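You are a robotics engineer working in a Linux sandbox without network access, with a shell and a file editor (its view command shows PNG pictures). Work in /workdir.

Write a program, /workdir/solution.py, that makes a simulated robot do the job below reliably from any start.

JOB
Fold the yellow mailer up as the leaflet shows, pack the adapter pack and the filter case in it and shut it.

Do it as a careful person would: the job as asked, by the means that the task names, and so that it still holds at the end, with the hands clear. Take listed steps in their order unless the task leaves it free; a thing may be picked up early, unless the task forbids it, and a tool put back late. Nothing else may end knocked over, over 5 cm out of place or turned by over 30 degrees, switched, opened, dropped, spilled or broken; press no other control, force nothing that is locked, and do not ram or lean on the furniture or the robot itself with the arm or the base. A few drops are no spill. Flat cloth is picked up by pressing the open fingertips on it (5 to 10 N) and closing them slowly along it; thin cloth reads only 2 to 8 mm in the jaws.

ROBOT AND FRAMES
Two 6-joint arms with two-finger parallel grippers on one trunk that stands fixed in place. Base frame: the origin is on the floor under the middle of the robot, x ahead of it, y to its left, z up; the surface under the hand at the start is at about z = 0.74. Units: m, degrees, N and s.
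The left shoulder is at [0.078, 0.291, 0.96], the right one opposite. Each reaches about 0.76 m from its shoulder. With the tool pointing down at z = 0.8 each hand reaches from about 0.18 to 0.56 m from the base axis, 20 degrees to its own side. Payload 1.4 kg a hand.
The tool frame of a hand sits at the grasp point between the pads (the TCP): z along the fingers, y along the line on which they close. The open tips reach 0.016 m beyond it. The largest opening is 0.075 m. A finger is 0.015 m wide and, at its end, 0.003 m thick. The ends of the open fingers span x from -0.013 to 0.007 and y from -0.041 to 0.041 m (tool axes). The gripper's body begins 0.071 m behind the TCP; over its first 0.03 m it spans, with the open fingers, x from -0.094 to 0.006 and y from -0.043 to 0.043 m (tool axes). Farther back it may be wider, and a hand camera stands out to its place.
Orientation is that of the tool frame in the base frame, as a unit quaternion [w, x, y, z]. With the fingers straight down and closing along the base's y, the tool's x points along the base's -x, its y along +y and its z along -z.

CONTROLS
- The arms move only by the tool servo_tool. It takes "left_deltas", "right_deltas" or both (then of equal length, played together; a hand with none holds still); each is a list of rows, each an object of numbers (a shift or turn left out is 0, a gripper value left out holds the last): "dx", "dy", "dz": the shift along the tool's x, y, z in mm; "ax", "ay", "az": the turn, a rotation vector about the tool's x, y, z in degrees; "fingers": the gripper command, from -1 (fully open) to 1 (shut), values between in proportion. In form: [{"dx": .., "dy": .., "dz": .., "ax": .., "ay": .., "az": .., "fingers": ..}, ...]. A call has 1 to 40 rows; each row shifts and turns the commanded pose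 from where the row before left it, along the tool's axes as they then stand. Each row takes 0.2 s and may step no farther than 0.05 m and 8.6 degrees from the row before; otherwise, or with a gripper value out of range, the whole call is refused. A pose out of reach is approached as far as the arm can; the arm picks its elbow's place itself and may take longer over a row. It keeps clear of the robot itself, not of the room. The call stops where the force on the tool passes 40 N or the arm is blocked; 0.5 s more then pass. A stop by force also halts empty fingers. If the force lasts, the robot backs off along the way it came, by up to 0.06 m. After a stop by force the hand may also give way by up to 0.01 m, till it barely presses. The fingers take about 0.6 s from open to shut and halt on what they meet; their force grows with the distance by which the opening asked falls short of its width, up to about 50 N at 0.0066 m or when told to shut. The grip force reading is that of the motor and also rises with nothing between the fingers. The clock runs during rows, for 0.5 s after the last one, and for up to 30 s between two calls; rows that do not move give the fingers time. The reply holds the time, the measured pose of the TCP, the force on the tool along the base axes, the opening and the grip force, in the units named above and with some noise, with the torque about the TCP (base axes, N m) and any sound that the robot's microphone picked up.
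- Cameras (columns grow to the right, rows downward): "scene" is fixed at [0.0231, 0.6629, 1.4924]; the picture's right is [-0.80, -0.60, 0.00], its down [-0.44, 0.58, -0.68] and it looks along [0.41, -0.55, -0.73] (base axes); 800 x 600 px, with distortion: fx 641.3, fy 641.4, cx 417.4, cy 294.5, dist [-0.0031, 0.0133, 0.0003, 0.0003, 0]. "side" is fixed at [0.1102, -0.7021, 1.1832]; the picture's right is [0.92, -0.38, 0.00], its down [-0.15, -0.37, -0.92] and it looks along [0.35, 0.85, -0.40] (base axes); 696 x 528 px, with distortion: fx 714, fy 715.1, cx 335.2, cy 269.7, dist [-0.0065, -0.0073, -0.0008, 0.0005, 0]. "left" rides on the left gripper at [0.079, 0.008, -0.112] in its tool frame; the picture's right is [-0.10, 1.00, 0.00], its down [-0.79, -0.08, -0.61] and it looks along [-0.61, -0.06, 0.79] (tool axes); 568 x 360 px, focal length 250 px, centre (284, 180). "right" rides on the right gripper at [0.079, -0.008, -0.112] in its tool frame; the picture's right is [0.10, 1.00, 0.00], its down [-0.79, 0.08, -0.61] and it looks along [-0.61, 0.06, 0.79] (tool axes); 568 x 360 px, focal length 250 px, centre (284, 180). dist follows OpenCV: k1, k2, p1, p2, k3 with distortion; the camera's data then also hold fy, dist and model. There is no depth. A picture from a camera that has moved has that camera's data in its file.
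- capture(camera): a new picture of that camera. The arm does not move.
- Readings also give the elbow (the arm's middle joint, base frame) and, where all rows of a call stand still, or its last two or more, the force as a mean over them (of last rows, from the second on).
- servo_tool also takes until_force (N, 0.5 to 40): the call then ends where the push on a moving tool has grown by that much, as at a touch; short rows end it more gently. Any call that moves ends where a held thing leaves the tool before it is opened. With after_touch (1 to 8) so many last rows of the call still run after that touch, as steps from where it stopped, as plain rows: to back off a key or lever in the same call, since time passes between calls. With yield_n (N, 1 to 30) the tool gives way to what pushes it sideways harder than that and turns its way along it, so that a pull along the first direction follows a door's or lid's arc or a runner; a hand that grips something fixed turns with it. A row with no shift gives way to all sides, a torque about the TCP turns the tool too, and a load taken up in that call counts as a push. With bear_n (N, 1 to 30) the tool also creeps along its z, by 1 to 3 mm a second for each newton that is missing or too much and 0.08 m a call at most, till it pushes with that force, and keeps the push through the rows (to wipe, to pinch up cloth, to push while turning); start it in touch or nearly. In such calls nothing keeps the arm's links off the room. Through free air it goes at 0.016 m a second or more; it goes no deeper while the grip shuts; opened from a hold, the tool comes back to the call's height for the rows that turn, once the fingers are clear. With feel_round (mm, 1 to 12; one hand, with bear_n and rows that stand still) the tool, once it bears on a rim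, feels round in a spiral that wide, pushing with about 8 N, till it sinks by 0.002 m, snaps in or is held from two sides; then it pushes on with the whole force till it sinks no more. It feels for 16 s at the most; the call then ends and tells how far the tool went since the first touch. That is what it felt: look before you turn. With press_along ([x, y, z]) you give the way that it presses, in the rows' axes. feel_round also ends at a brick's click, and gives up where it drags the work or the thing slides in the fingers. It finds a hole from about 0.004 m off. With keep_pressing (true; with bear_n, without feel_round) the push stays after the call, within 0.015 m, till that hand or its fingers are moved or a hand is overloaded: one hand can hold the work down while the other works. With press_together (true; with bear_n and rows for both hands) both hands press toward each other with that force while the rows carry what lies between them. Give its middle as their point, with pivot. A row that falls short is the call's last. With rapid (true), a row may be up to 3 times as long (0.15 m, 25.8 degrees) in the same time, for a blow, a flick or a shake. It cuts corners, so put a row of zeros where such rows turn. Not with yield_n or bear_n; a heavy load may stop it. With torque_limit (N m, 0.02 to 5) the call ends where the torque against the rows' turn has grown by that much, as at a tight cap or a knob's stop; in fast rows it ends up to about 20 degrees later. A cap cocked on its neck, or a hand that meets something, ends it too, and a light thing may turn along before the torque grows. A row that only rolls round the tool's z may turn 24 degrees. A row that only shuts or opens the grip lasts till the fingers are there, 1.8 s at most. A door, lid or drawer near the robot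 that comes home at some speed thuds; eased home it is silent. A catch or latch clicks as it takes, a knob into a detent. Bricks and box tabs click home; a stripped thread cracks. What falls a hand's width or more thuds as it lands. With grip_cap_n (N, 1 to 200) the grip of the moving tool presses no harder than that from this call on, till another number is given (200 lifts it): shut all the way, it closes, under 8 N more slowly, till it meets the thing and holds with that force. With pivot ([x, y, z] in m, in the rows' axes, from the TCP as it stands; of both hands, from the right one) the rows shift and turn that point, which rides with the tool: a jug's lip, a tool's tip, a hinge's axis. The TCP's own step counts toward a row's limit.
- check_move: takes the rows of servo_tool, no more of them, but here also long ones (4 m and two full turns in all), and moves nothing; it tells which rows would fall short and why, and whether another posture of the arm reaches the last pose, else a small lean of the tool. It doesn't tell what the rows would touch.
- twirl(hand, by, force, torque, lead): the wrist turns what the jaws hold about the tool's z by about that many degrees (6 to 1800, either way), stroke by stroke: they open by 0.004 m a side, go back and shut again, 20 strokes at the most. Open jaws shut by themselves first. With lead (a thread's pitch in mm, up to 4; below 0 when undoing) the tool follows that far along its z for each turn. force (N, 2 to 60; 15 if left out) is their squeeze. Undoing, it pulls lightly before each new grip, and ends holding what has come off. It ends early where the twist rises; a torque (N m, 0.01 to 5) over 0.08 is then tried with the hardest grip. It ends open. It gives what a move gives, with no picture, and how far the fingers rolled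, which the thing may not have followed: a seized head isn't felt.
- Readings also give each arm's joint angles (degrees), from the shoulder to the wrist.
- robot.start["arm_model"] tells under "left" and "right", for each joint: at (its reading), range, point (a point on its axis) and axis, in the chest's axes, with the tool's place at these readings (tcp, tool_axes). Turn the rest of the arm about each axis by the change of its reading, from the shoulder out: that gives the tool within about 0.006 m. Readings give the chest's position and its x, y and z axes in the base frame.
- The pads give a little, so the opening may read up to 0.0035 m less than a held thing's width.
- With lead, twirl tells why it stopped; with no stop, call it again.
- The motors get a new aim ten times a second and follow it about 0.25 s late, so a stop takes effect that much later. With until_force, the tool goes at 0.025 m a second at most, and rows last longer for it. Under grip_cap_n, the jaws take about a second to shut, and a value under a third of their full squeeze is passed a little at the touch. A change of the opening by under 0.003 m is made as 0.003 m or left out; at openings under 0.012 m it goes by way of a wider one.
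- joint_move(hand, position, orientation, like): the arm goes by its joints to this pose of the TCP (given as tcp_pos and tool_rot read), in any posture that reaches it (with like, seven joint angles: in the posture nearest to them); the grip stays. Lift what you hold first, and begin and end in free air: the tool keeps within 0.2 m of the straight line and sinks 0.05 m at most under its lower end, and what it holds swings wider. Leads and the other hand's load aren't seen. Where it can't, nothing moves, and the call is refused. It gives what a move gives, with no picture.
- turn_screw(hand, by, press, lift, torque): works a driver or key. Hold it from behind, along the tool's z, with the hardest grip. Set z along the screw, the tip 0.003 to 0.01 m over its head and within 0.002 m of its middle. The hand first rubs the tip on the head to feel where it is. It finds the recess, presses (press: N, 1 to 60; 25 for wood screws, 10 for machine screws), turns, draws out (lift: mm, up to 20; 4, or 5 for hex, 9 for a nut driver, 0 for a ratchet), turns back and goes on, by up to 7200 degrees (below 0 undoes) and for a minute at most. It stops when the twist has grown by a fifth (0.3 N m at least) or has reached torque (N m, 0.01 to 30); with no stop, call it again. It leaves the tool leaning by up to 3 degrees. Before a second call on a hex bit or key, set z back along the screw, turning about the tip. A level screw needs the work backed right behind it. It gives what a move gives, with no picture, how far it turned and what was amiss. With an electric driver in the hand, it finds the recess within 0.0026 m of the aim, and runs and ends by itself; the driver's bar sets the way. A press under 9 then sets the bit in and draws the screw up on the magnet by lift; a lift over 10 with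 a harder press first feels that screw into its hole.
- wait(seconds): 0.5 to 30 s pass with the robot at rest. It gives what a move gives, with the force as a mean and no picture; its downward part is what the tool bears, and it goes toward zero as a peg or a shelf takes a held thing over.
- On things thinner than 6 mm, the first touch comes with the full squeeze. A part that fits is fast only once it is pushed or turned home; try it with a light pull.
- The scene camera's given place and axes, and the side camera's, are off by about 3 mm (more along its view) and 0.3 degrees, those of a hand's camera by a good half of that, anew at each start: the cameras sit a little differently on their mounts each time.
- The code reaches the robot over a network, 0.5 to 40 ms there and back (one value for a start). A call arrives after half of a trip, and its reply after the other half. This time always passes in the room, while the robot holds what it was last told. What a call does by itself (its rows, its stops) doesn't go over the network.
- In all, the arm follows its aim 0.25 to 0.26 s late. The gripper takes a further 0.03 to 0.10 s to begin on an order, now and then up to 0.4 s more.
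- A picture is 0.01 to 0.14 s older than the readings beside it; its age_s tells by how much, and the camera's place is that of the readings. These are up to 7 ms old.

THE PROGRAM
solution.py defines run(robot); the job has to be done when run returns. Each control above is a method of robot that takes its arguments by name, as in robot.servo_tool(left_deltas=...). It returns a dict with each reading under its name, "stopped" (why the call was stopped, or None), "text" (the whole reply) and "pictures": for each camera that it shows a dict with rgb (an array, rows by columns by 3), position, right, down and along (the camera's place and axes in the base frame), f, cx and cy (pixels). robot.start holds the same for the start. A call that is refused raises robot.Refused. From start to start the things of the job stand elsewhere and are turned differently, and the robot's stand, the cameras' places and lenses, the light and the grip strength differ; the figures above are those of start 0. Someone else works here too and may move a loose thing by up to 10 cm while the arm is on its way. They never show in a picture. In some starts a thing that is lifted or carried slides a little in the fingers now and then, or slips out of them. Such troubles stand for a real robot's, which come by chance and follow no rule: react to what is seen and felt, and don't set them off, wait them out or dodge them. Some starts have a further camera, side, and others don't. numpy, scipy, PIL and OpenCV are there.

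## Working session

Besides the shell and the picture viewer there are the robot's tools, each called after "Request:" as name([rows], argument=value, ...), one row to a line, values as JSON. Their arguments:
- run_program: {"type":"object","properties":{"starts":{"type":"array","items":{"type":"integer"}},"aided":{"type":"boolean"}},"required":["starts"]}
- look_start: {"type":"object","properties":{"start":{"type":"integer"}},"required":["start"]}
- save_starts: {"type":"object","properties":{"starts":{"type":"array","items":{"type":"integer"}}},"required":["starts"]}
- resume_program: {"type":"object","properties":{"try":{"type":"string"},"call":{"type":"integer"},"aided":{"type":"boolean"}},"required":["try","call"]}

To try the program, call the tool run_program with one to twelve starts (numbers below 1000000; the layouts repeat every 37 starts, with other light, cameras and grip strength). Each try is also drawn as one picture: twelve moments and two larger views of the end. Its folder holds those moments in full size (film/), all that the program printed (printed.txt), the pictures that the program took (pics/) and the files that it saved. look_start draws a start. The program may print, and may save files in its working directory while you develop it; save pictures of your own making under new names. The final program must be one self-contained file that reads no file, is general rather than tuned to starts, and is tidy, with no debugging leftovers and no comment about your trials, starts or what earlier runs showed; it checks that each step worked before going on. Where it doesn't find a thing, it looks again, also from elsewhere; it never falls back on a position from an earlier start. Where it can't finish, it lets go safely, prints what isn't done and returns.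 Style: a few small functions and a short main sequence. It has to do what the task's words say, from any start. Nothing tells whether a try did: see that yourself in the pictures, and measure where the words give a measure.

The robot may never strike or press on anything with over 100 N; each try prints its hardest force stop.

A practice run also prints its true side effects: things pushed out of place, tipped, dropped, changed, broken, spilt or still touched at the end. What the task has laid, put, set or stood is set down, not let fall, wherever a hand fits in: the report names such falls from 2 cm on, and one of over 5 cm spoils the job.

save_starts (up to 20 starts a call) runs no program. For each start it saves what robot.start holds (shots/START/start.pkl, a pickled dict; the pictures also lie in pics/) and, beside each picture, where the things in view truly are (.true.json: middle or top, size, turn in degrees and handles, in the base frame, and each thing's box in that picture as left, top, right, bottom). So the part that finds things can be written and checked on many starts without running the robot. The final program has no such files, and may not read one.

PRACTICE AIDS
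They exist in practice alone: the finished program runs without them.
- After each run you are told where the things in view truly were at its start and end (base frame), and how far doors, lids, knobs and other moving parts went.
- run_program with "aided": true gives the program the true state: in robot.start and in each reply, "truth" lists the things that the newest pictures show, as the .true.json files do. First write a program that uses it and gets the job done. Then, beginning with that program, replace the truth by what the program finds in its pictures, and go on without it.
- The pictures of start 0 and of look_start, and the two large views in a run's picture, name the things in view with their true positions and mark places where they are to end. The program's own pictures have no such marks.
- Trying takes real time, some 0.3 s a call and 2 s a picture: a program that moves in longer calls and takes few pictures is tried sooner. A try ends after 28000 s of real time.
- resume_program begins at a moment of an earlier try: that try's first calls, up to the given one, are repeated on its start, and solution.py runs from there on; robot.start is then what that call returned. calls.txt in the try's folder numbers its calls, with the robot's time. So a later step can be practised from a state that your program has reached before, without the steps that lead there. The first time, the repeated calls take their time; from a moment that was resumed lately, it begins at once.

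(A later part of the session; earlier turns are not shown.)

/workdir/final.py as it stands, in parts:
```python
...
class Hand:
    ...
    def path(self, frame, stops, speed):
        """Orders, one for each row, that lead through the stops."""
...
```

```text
truly, parts that move: yellow mailer left front ear turns from 90 (shut) to 0 (open) degrees: -0 at the start, -9.9 to 146.4 on the way, 89.5 at the end; yellow mailer front wall turns from 90 (shut) to 0 (open) degrees: 0 at the start, 0 to 139.7 on the way, 89.2 at the end; yellow mailer left inner wall turns from 90 (shut) to 0 (open) degrees: 0 at the start, 0 to 107.6 on the way, 96.1 at the end; yellow mailer left wall top turns from 90 (shut) to 0 (open) degrees: 0 at the start, -0.5 to 99.2 on the way, 83.2 at the end; yellow mailer left outer wall turns from 90 (shut) to 0 (open) degrees: -0 at the start, -0.1 to 90.4 on the way, 89.6 at the end; yellow mailer right front ear turns from 90 (shut) to 0 (open) degrees: -0 at the start, -9.9 to 141.6 on the way, 89.5 at the end; yellow mailer left back ear turns from 90 (shut) to 0 (open) degrees: 0 at the start, -57.6 to 142 on the way, 89.5 at the end; yellow mailer back wall turns from 90 (shut) to 0 (open) degrees: -0 at the start, -0.2 to 156.2 on the way, 91.2 at the end
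The mailer is folded, packed and shut.

start 3731: the program ran to its end; ended at 676 s after 326 calls; force stops 0; side effects: none; picture: runs/133_start3731/film.png
truly, at the start (base frame, m): yellow mailer middle [0.318, 0.261, 0.741], turned -56.0 degrees; adapter pack middle [0.538, -0.079, 0.753], turned -115.0 degrees; yellow mailer inside top [0.321, 0.263, 0.743], turned -56.0 degrees; filter case middle [0.456, -0.041, 0.752], turned -115.0 degrees; yellow mailer back wall middle [0.39, 0.309, 0.741], turned to -0.0 degrees (shut 90.0, open 0.0); yellow mailer left outer wall middle [0.252, 0.36, 0.741], turned to -0.0 degrees (shut 90.0, open 0.0); yellow mailer left back ear middle [0.328, 0.4, 0.741], turned to 0.0 degrees (shut 90.0, open 0.0); yellow mailer front wall middle [0.246, 0.213, 0.741], turned to 0.0 degrees (shut 90.0, open 0.0); yellow mailer left wall top middle [0.233, 0.388, 0.741], turned to 0.0 degrees (shut 90.0, open 0.0); yellow mailer right outer wall middle [0.384, 0.162, 0.741], turned to -0.0 degrees (shut 90.0, open 0.0); yellow mailer right back ear middle [0.45, 0.217, 0.741], turned to 0.0 degrees (shut 90.0, open 0.0); yellow mailer left front ear middle [0.186, 0.305, 0.741], turned to -0.0 degrees (shut 90.0, open 0.0); yellow mailer lid middle [0.462, 0.356, 0.741], turned to -0.0 degrees (shut 90.0, open 0.0); yellow mailer left lid wing middle [0.407, 0.439, 0.741], turned to 0.0 degrees (shut 90.0, open 0.0); yellow mailer left inner wall middle [0.215, 0.416, 0.741], turned to 0.0 degrees (shut 90.0, open 0.0); yellow mailer right front ear middle [0.307, 0.122, 0.741], turned to -0.0 degrees (shut 90.0, open 0.0)
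truly, at the end (base frame, m): yellow mailer middle [0.4, 0.139, 0.741], turned -82.0 degrees; adapter pack middle [0.394, 0.174, 0.752], turned -81.0 degrees; yellow mailer inside top [0.404, 0.14, 0.743], turned -82.0 degrees; filter case middle [0.41, 0.103, 0.751], turned -171.0 degrees; yellow mailer right wall top middle [0.412, 0.055, 0.803], turned to 82.8 degrees (shut 90.0, open 0.0); yellow mailer left wall top middle [0.388, 0.224, 0.803], turned to 83.0 degrees (shut 90.0, open 0.0); yellow mailer right front ear middle [0.38, 0.051, 0.771], turned to 89.5 degrees (shut 90.0, open 0.0); yellow mailer left front ear middle [0.356, 0.219, 0.771], turned to 89.5 degrees (shut 90.0, open 0.0); yellow mailer right outer wall middle [0.412, 0.052, 0.772], turned to 89.6 degrees (shut 90.0, open 0.0); yellow mailer right lid wing middle [0.411, 0.063, 0.778], turned to 89.0 degrees (shut 90.0, open 0.0); yellow mailer right inner wall middle [0.411, 0.059, 0.773], turned to 96.5 degrees (shut 90.0, open 0.0); yellow mailer left outer wall middle [0.387, 0.227, 0.772], turned to 89.6 degrees (shut 90.0, open 0.0); yellow mailer left lid wing middle [0.39, 0.215, 0.778], turned to 91.8 degrees (shut 90.0, open 0.0); yellow mailer left inner wall middle [0.388, 0.22, 0.773], turned to 96.3 degrees (shut 90.0, open 0.0); yellow mailer right back ear middle [0.442, 0.06, 0.77], turned to 89.5 degrees (shut 90.0, open 0.0); yellow mailer left back ear middle [0.419, 0.228, 0.77], turned to 89.5 degrees (shut 90.0, open 0.0)
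truly, parts that move: yellow mailer back wall turns from 90 (shut) to 0 (open) degrees: -0 at the start, -0.3 to 155.1 on the way, 91.3 at the end; yellow mailer left outer wall turns from 90 (shut) to 0 (open) degrees: -0 at the start, -0 to 90.4 on the way, 89.6 at the end; yellow mailer left back ear turns from 90 (shut) to 0 (open) degrees: 0 at the start, -54.9 to 140.6 on the way, 89.5 at the end; yellow mailer front wall turns from 90 (shut) to 0 (open) degrees: 0 at the start, 0 to 141.4 on the way, 89.1 at the end; yellow mailer left wall top turns from 90 (shut) to 0 (open) degrees: 0 at the start, -0.2 to 98.5 on the way, 83 at the end; yellow mailer right outer wall turns from 90 (shut) to 0 (open) degrees: -0 at the start, -0.2 to 90.4 on the way, 89.6 at the end; yellow mailer right back ear turns from 90 (shut) to 0 (open) degrees: 0 at the start, -54.9 to 137.8 on the way, 89.5 at the end; yellow mailer left front ear turns from 90 (shut) to 0 (open) degrees: -0 at the start, -13.5 to 140.5 on the way, 89.5 at the end
The mailer is folded, packed and shut.

start 3732: the program ran to its end; ended at 629 s after 303 calls; force stops 0; side effects: none; picture: runs/133_start3732/film.png
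truly, at the start (base frame, m): yellow mailer middle [0.444, 0.1, 0.741], turned -109.0 degrees; adapter pack middle [0.443, -0.251, 0.753], turned 126.0 degrees; yellow mailer inside top [0.447, 0.099, 0.743], turned -109.0 degrees; filter case middle [0.516, -0.199, 0.752], turned 126.0 degrees; yellow mailer front wall middle [0.362, 0.129, 0.741], turned to 0.0 degrees (shut 90.0, open 0.0); yellow mailer right front ear middle [0.327, 0.025, 0.741], turned to -0.0 degrees (shut 90.0, open 0.0); yellow mailer right outer wall middle [0.405, -0.012, 0.741], turned to -0.0 degrees (shut 90.0, open 0.0); yellow mailer right inner wall middle [0.383, -0.075, 0.741], turned to 0.0 degrees (shut 90.0, open 0.0); goods tray middle [0.479, -0.225, 0.746], turned 126.0 degrees; yellow mailer right wall top middle [0.394, -0.044, 0.741], turned to 0.0 degrees (shut 90.0, open 0.0); yellow mailer left front ear middle [0.399, 0.232, 0.741], turned to -0.0 degrees (shut 90.0, open 0.0); yellow mailer left outer wall middle [0.482, 0.213, 0.741], turned to -0.0 degrees (shut 90.0, open 0.0); yellow mailer back wall middle [0.526, 0.072, 0.741], turned to -0.0 degrees (shut 90.0, open 0.0); yellow mailer right back ear middle [0.489, -0.031, 0.741], turned to 0.0 degrees (shut 90.0, open 0.0); yellow mailer left wall top middle [0.494, 0.245, 0.741], turned to 0.0 degrees (shut 90.0, open 0.0); yellow mailer left back ear middle [0.56, 0.176, 0.741], turned to 0.0 degrees (shut 90.0, open 0.0)
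truly, at the end (base frame, m): yellow mailer middle [0.413, 0.135, 0.741], turned -80.0 degrees; adapter pack middle [0.406, 0.168, 0.752], turned 101.0 degrees; yellow mailer inside top [0.417, 0.136, 0.743], turned -80.0 degrees; filter case middle [0.417, 0.097, 0.751], turned 101.0 degrees; yellow mailer right wall top middle [0.427, 0.051, 0.803], turned to 82.3 degrees (shut 90.0, open 0.0); yellow mailer left wall top middle [0.399, 0.219, 0.803], turned to 82.9 degrees (shut 90.0, open 0.0); yellow mailer left front ear middle [0.367, 0.214, 0.771], turned to 89.5 degrees (shut 90.0, open 0.0); yellow mailer right front ear middle [0.396, 0.046, 0.771], turned to 89.5 degrees (shut 90.0, open 0.0); yellow mailer right outer wall middle [0.428, 0.048, 0.772], turned to 89.6 degrees (shut 90.0, open 0.0); yellow mailer left outer wall middle [0.398, 0.223, 0.772], turned to 89.6 degrees (shut 90.0, open 0.0); yellow mailer right lid wing middle [0.426, 0.059, 0.778], turned to 89.0 degrees (shut 90.0, open 0.0); yellow mailer left lid wing middle [0.401, 0.209, 0.778], turned to 95.1 degrees (shut 90.0, open 0.0); yellow mailer right inner wall middle [0.427, 0.055, 0.773], turned to 97.0 degrees (shut 90.0, open 0.0); yellow mailer left inner wall middle [0.399, 0.216, 0.773], turned to 96.3 degrees (shut 90.0, open 0.0); yellow mailer right back ear middle [0.458, 0.057, 0.77], turned to 89.5 degrees (shut 90.0, open 0.0); yellow mailer left back ear middle [0.429, 0.224, 0.77], turned to 89.5 degrees (shut 90.0, open 0.0)
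truly, parts that move: yellow mailer front wall turns from 90 (shut) to 0 (open) degrees: 0 at the start, 0 to 140.9 on the way, 89.2 at the end; yellow mailer right front ear turns from 90 (shut) to 0 (open) degrees: -0 at the start, -12.4 to 142.1 on the way, 89.5 at the end; yellow mailer right outer wall turns from 90 (shut) to 0 (open) degrees: -0 at the start, -0.4 to 90.4 on the way, 89.6 at the end; yellow mailer right inner wall turns from 90 (shut) to 0 (open) degrees: 0 at the start, 0 to 106.3 on the way, 97 at the end; yellow mailer right wall top turns from 90 (shut) to 0 (open) degrees: 0 at the start, -0.5 to 99.2 on the way, 82.3 at the end; yellow mailer left front ear turns from 90 (shut) to 0 (open) degrees: -0 at the start, -12.4 to 143.7 on the way, 89.5 at the end; yellow mailer left outer wall turns from 90 (shut) to 0 (open) degrees: -0 at the start, -0.2 to 90.4 on the way, 89.6 at the end; yellow mailer back wall turns from 90 (shut) to 0 (open) degrees: -0 at the start, -0.5 to 155.7 on the way, 91.2 at the end
The mailer is folded, packed and shut.

start 3733: the program ran to its end; ended at 659 s after 321 calls; force stops 0; side effects: none; picture: runs/133_start3733/film.png
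truly, at the start (base frame, m): yellow mailer middle [0.301, 0.151, 0.741], turned -19.0 degrees; adapter pack middle [0.285, -0.273, 0.753], turned 26.0 degrees; yellow mailer inside top [0.302, 0.155, 0.743], turned -19.0 degrees; filter case middle [0.325, -0.353, 0.752], turned 26.0 degrees; yellow mailer front wall middle [0.272, 0.069, 0.741], turned to 0.0 degrees (shut 90.0, open 0.0); goods tray middle [0.305, -0.313, 0.746], turned 26.0 degrees; yellow mailer left front ear middle [0.169, 0.107, 0.741], turned to -0.0 degrees (shut 90.0, open 0.0); yellow mailer right front ear middle [0.377, 0.034, 0.741], turned to -0.0 degrees (shut 90.0, open 0.0); yellow mailer left outer wall middle [0.189, 0.19, 0.741], turned to -0.0 degrees (shut 90.0, open 0.0); yellow mailer right outer wall middle [0.413, 0.112, 0.741], turned to -0.0 degrees (shut 90.0, open 0.0); yellow mailer left wall top middle [0.157, 0.202, 0.741], turned to -0.0 degrees (shut 90.0, open 0.0); yellow mailer back wall middle [0.33, 0.233, 0.741], turned to -0.0 degrees (shut 90.0, open 0.0); yellow mailer right wall top middle [0.445, 0.101, 0.741], turned to 0.0 degrees (shut 90.0, open 0.0); yellow mailer left inner wall middle [0.125, 0.213, 0.741], turned to -0.0 degrees (shut 90.0, open 0.0); yellow mailer left back ear middle [0.226, 0.268, 0.741], turned to 0.0 degrees (shut 90.0, open 0.0); yellow mailer right back ear middle [0.433, 0.196, 0.741], turned to 0.0 degrees (shut 90.0, open 0.0)
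truly, at the end (base frame, m): yellow mailer middle [0.4, 0.148, 0.741], turned -81.0 degrees; adapter pack middle [0.394, 0.184, 0.752], turned 100.0 degrees; yellow mailer inside top [0.404, 0.148, 0.743], turned -81.0 degrees; filter case middle [0.409, 0.118, 0.751], turned 99.0 degrees; yellow mailer right wall top middle [0.413, 0.063, 0.803], turned to 82.6 degrees (shut 90.0, open 0.0); yellow mailer left wall top middle [0.387, 0.232, 0.803], turned to 83.6 degrees (shut 90.0, open 0.0); yellow mailer right front ear middle [0.382, 0.059, 0.771], turned to 89.5 degrees (shut 90.0, open 0.0); yellow mailer left front ear middle [0.355, 0.227, 0.771], turned to 89.5 degrees (shut 90.0, open 0.0); yellow mailer right outer wall middle [0.414, 0.06, 0.772], turned to 89.6 degrees (shut 90.0, open 0.0); yellow mailer right lid wing middle [0.412, 0.073, 0.778], turned to 92.6 degrees (shut 90.0, open 0.0); yellow mailer left outer wall middle [0.386, 0.235, 0.772], turned to 89.6 degrees (shut 90.0, open 0.0); yellow mailer right inner wall middle [0.412, 0.067, 0.773], turned to 96.6 degrees (shut 90.0, open 0.0); yellow mailer left inner wall middle [0.387, 0.228, 0.773], turned to 95.6 degrees (shut 90.0, open 0.0); yellow mailer left lid wing middle [0.389, 0.221, 0.778], turned to 98.0 degrees (shut 90.0, open 0.0); yellow mailer right back ear middle [0.444, 0.068, 0.77], turned to 89.5 degrees (shut 90.0, open 0.0); yellow mailer left back ear middle [0.417, 0.237, 0.77], turned to 89.5 degrees (shut 90.0, open 0.0)
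truly, parts that move: yellow mailer front wall turns from 90 (shut) to 0 (open) degrees: 0 at the start, 0 to 142 on the way, 89.2 at the end; yellow mailer left front ear turns from 90 (shut) to 0 (open) degrees: -0 at the start, -14.8 to 144.1 on the way, 89.5 at the end; yellow mailer right front ear turns from 90 (shut) to 0 (open) degrees: -0 at the start, -14.8 to 143.6 on the way, 89.5 at the end; yellow mailer left outer wall turns from 90 (shut) to 0 (open) degrees: -0 at the start, -0 to 90.4 on the way, 89.6 at the end; yellow mailer right outer wall turns from 90 (shut) to 0 (open) degrees: -0 at the start, -0 to 90.4 on the way, 89.6 at the end; yellow mailer left wall top turns from 90 (shut) to 0 (open) degrees: -0 at the start, -0.5 to 99.4 on the way, 83.6 at the end; yellow mailer back wall turns from 90 (shut) to 0 (open) degrees: -0 at the start, -0.2 to 156.2 on the way, 91.2 at the end; yellow mailer right wall top turns from 90 (shut) to 0 (open) degrees: 0 at the start, -0.6 to 99.5 on the way, 82.6 at the end
The mailer is folded, packed and shut.

start 3734: the program ran to its end; ended at 623 s after 302 calls; force stops 0; side effects: none; picture: runs/133_start3734/film.png
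truly, at the start (base frame, m): yellow mailer middle [0.371, 0.017, 0.741], turned -87.0 degrees; adapter pack middle [0.537, -0.299, 0.753], turned -126.0 degrees; yellow mailer inside top [0.375, 0.017, 0.743], turned -87.0 degrees; filter case middle [0.463, -0.247, 0.752], turned -126.0 degrees; yellow mailer front wall middle [0.284, 0.012, 0.741], turned to 0.0 degrees (shut 90.0, open 0.0); yellow mailer left front ear middle [0.279, 0.122, 0.741], turned to -0.0 degrees (shut 90.0, open 0.0); yellow mailer right front ear middle [0.291, -0.097, 0.741], turned to -0.0 degrees (shut 90.0, open 0.0); yellow mailer left outer wall middle [0.364, 0.136, 0.741], turned to -0.0 degrees (shut 90.0, open 0.0); yellow mailer right outer wall middle [0.377, -0.102, 0.741], turned to -0.0 degrees (shut 90.0, open 0.0); yellow mailer left wall top middle [0.362, 0.17, 0.741], turned to 0.0 degrees (shut 90.0, open 0.0); yellow mailer back wall middle [0.458, 0.022, 0.741], turned to -0.0 degrees (shut 90.0, open 0.0); yellow mailer right wall top middle [0.379, -0.135, 0.741], turned to 0.0 degrees (shut 90.0, open 0.0); yellow mailer left inner wall middle [0.36, 0.203, 0.741], turned to 0.0 degrees (shut 90.0, open 0.0); yellow mailer left back ear middle [0.45, 0.132, 0.741], turned to 0.0 degrees (shut 90.0, open 0.0); yellow mailer right inner wall middle [0.381, -0.169, 0.741], turned to 0.0 degrees (shut 90.0, open 0.0); yellow mailer right back ear middle [0.462, -0.088, 0.741], turned to 0.0 degrees (shut 90.0, open 0.0)
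truly, at the end (base frame, m): yellow mailer middle [0.394, 0.151, 0.741], turned -82.0 degrees; adapter pack middle [0.386, 0.188, 0.752], turned -81.0 degrees; yellow mailer inside top [0.398, 0.151, 0.743], turned -82.0 degrees; filter case middle [0.393, 0.119, 0.751], turned -171.0 degrees; yellow mailer right wall top middle [0.405, 0.066, 0.803], turned to 82.8 degrees (shut 90.0, open 0.0); yellow mailer left wall top middle [0.383, 0.235, 0.803], turned to 83.5 degrees (shut 90.0, open 0.0); yellow mailer left front ear middle [0.351, 0.231, 0.771], turned to 89.5 degrees (shut 90.0, open 0.0); yellow mailer right outer wall middle [0.406, 0.063, 0.772], turned to 89.6 degrees (shut 90.0, open 0.0); yellow mailer right lid wing middle [0.404, 0.075, 0.778], turned to 92.7 degrees (shut 90.0, open 0.0); yellow mailer left outer wall middle [0.382, 0.238, 0.772], turned to 89.6 degrees (shut 90.0, open 0.0); yellow mailer right inner wall middle [0.405, 0.07, 0.773], turned to 96.5 degrees (shut 90.0, open 0.0); yellow mailer left lid wing middle [0.384, 0.227, 0.778], turned to 89.0 degrees (shut 90.0, open 0.0); yellow mailer left inner wall middle [0.383, 0.231, 0.773], turned to 95.8 degrees (shut 90.0, open 0.0); yellow mailer right back ear middle [0.436, 0.07, 0.77], turned to 89.5 degrees (shut 90.0, open 0.0); yellow mailer left back ear middle [0.413, 0.239, 0.77], turned to 89.5 degrees (shut 90.0, open 0.0); yellow mailer lid middle [0.394, 0.151, 0.8], turned to 91.2 degrees (shut 90.0, open 0.0)
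truly, parts that move: yellow mailer front wall turns from 90 (shut) to 0 (open) degrees: 0 at the start, 0 to 140.4 on the way, 89.2 at the end; yellow mailer left front ear turns from 90 (shut) to 0 (open) degrees: -0 at the start, -11.5 to 145.2 on the way, 89.5 at the end; yellow mailer right front ear turns from 90 (shut) to 0 (open) degrees: -0 at the start, -11.5 to 144.2 on the way, 89.5 at the end; yellow mailer left outer wall turns from 90 (shut) to 0 (open) degrees: -0 at the start, -0.1 to 90.4 on the way, 89.6 at the end; yellow mailer right outer wall turns from 90 (shut) to 0 (open) degrees: -0 at the start, -0.4 to 90.4 on the way, 89.6 at the end; yellow mailer left wall top turns from 90 (shut) to 0 (open) degrees: 0 at the start, -0.4 to 99.1 on the way, 83.5 at the end; yellow mailer back wall turns from 90 (shut) to 0 (open) degrees: -0 at the start, -0.2 to 155.7 on the way, 91.2 at the end; yellow mailer right wall top turns from 90 (shut) to 0 (open) degrees: 0 at the start, -0.6 to 99.4 on the way, 82.8 at the end
The mailer is folded, packed and shut.
```

```bash
cd /workdir && cmp solution.py final.py && echo same && wc -l solution.py && python -m py_compile solution.py && echo ok && grep -nE "open\(|pickle|imwrite|imread|np\.save|np\.load|truth|start ?[0-9]|run [0-9]" solution.py | head -20; ls runs | tail -30
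```

```text
same
1579 solution.py
ok
126_start3706
127_start3706
128_start3706
129_start3706
130_start3706
131_start3706
132_start3711
132_start3712
132_start3713
132_start3714
132_start3715
132_start3716
132_start3717
132_start3718
132_start3719
132_start3720
132_start3721
132_start3722
133_start3723
133_start3724
133_start3725
133_start3726
133_start3727
133_start3728
133_start3729
133_start3730
133_start3731
133_start3732
133_start3733
133_start3734
```

```bash
cd /workdir && python - <<'E'
import glob, cv2, numpy as np, os
tiles=[]
for d in sorted(glob.glob('runs/133_start*')):
    if not os.path.isdir(d): continue
    ps=sorted(glob.glob(d+'/pics/*_left.png')+glob.glob(d+'/pics/*_right.png'), key=lambda p: os.path.basename(p))
    if not ps: continue
    im=cv2.imread(ps[-1]); im=cv2.resize(im,(480,304))
    cv2.putText(im, os.path.basename(d)+' '+os.path.basename(ps[-1]), (4,18), cv2.FONT_HERSHEY_SIMPLEX, .5, (0,0,255), 1)
    tiles.append(im)
print(len(tiles))
while len(tiles)%3: tiles.append(np.zeros_like(tiles[0]))
cv2.imwrite('sheet_133_last.png', np.vstack([np.hstack(tiles[i:i+3]) for i in range(0,len(tiles),3)]))
E
```

```text
12
```

View /workdir/sheet_133_last.png

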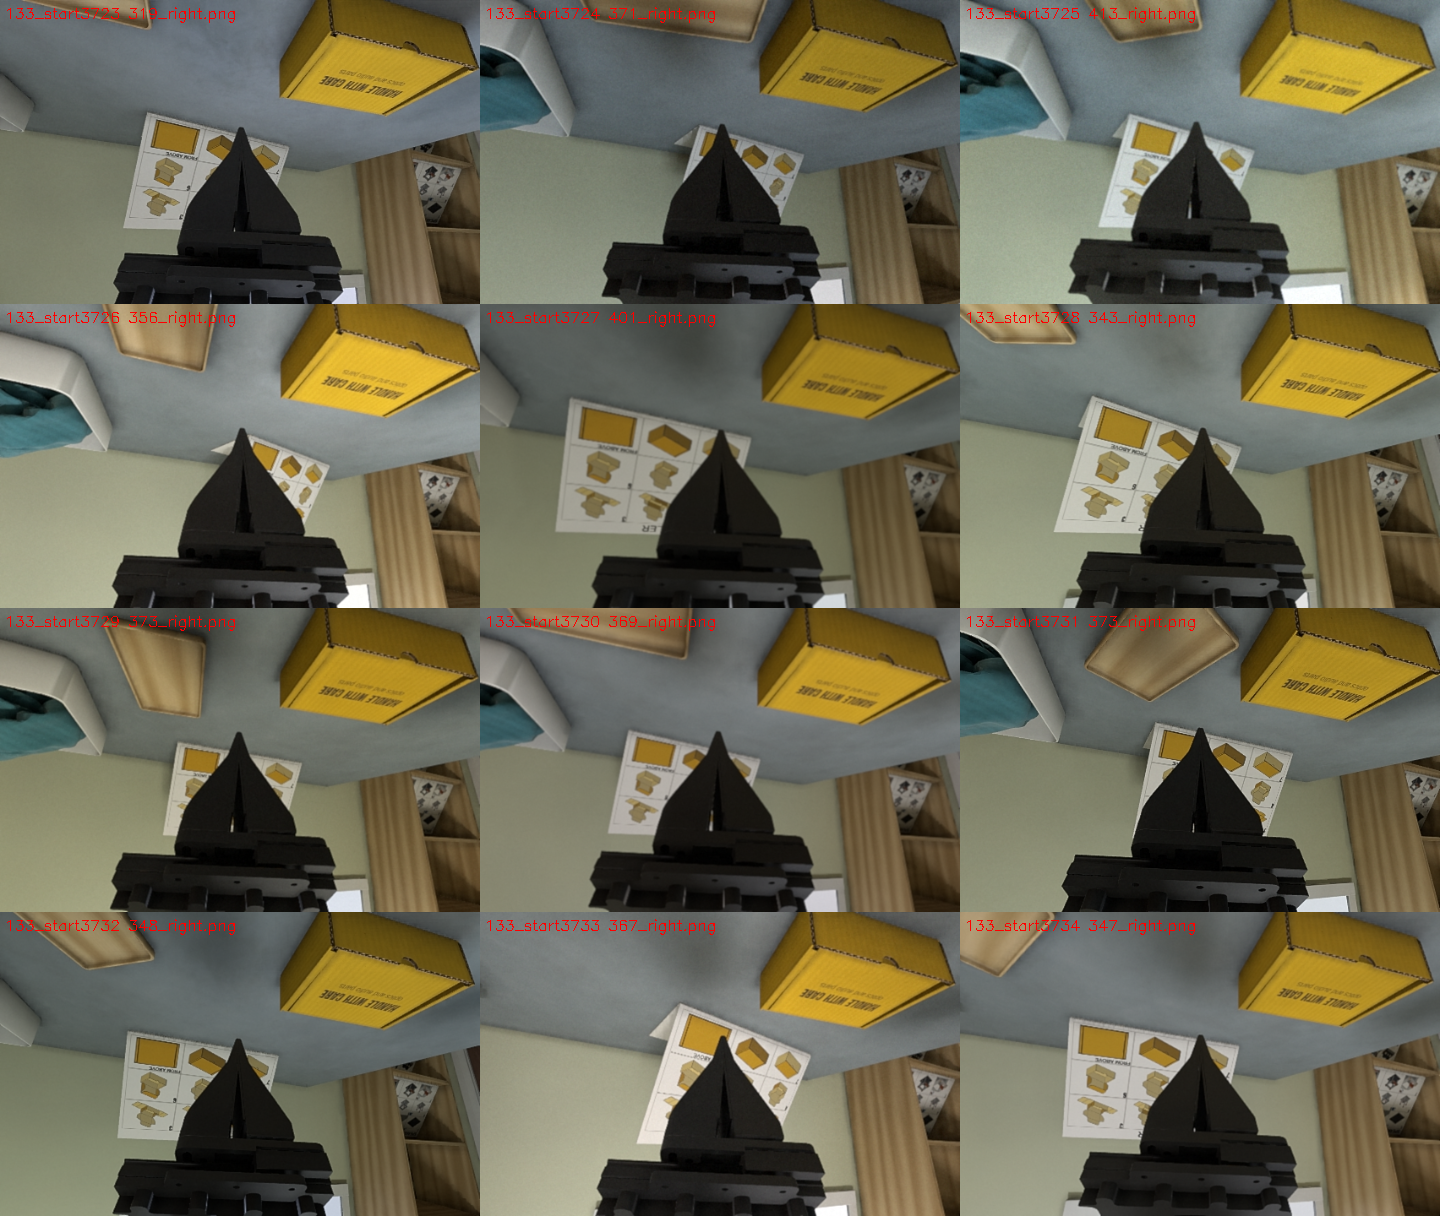

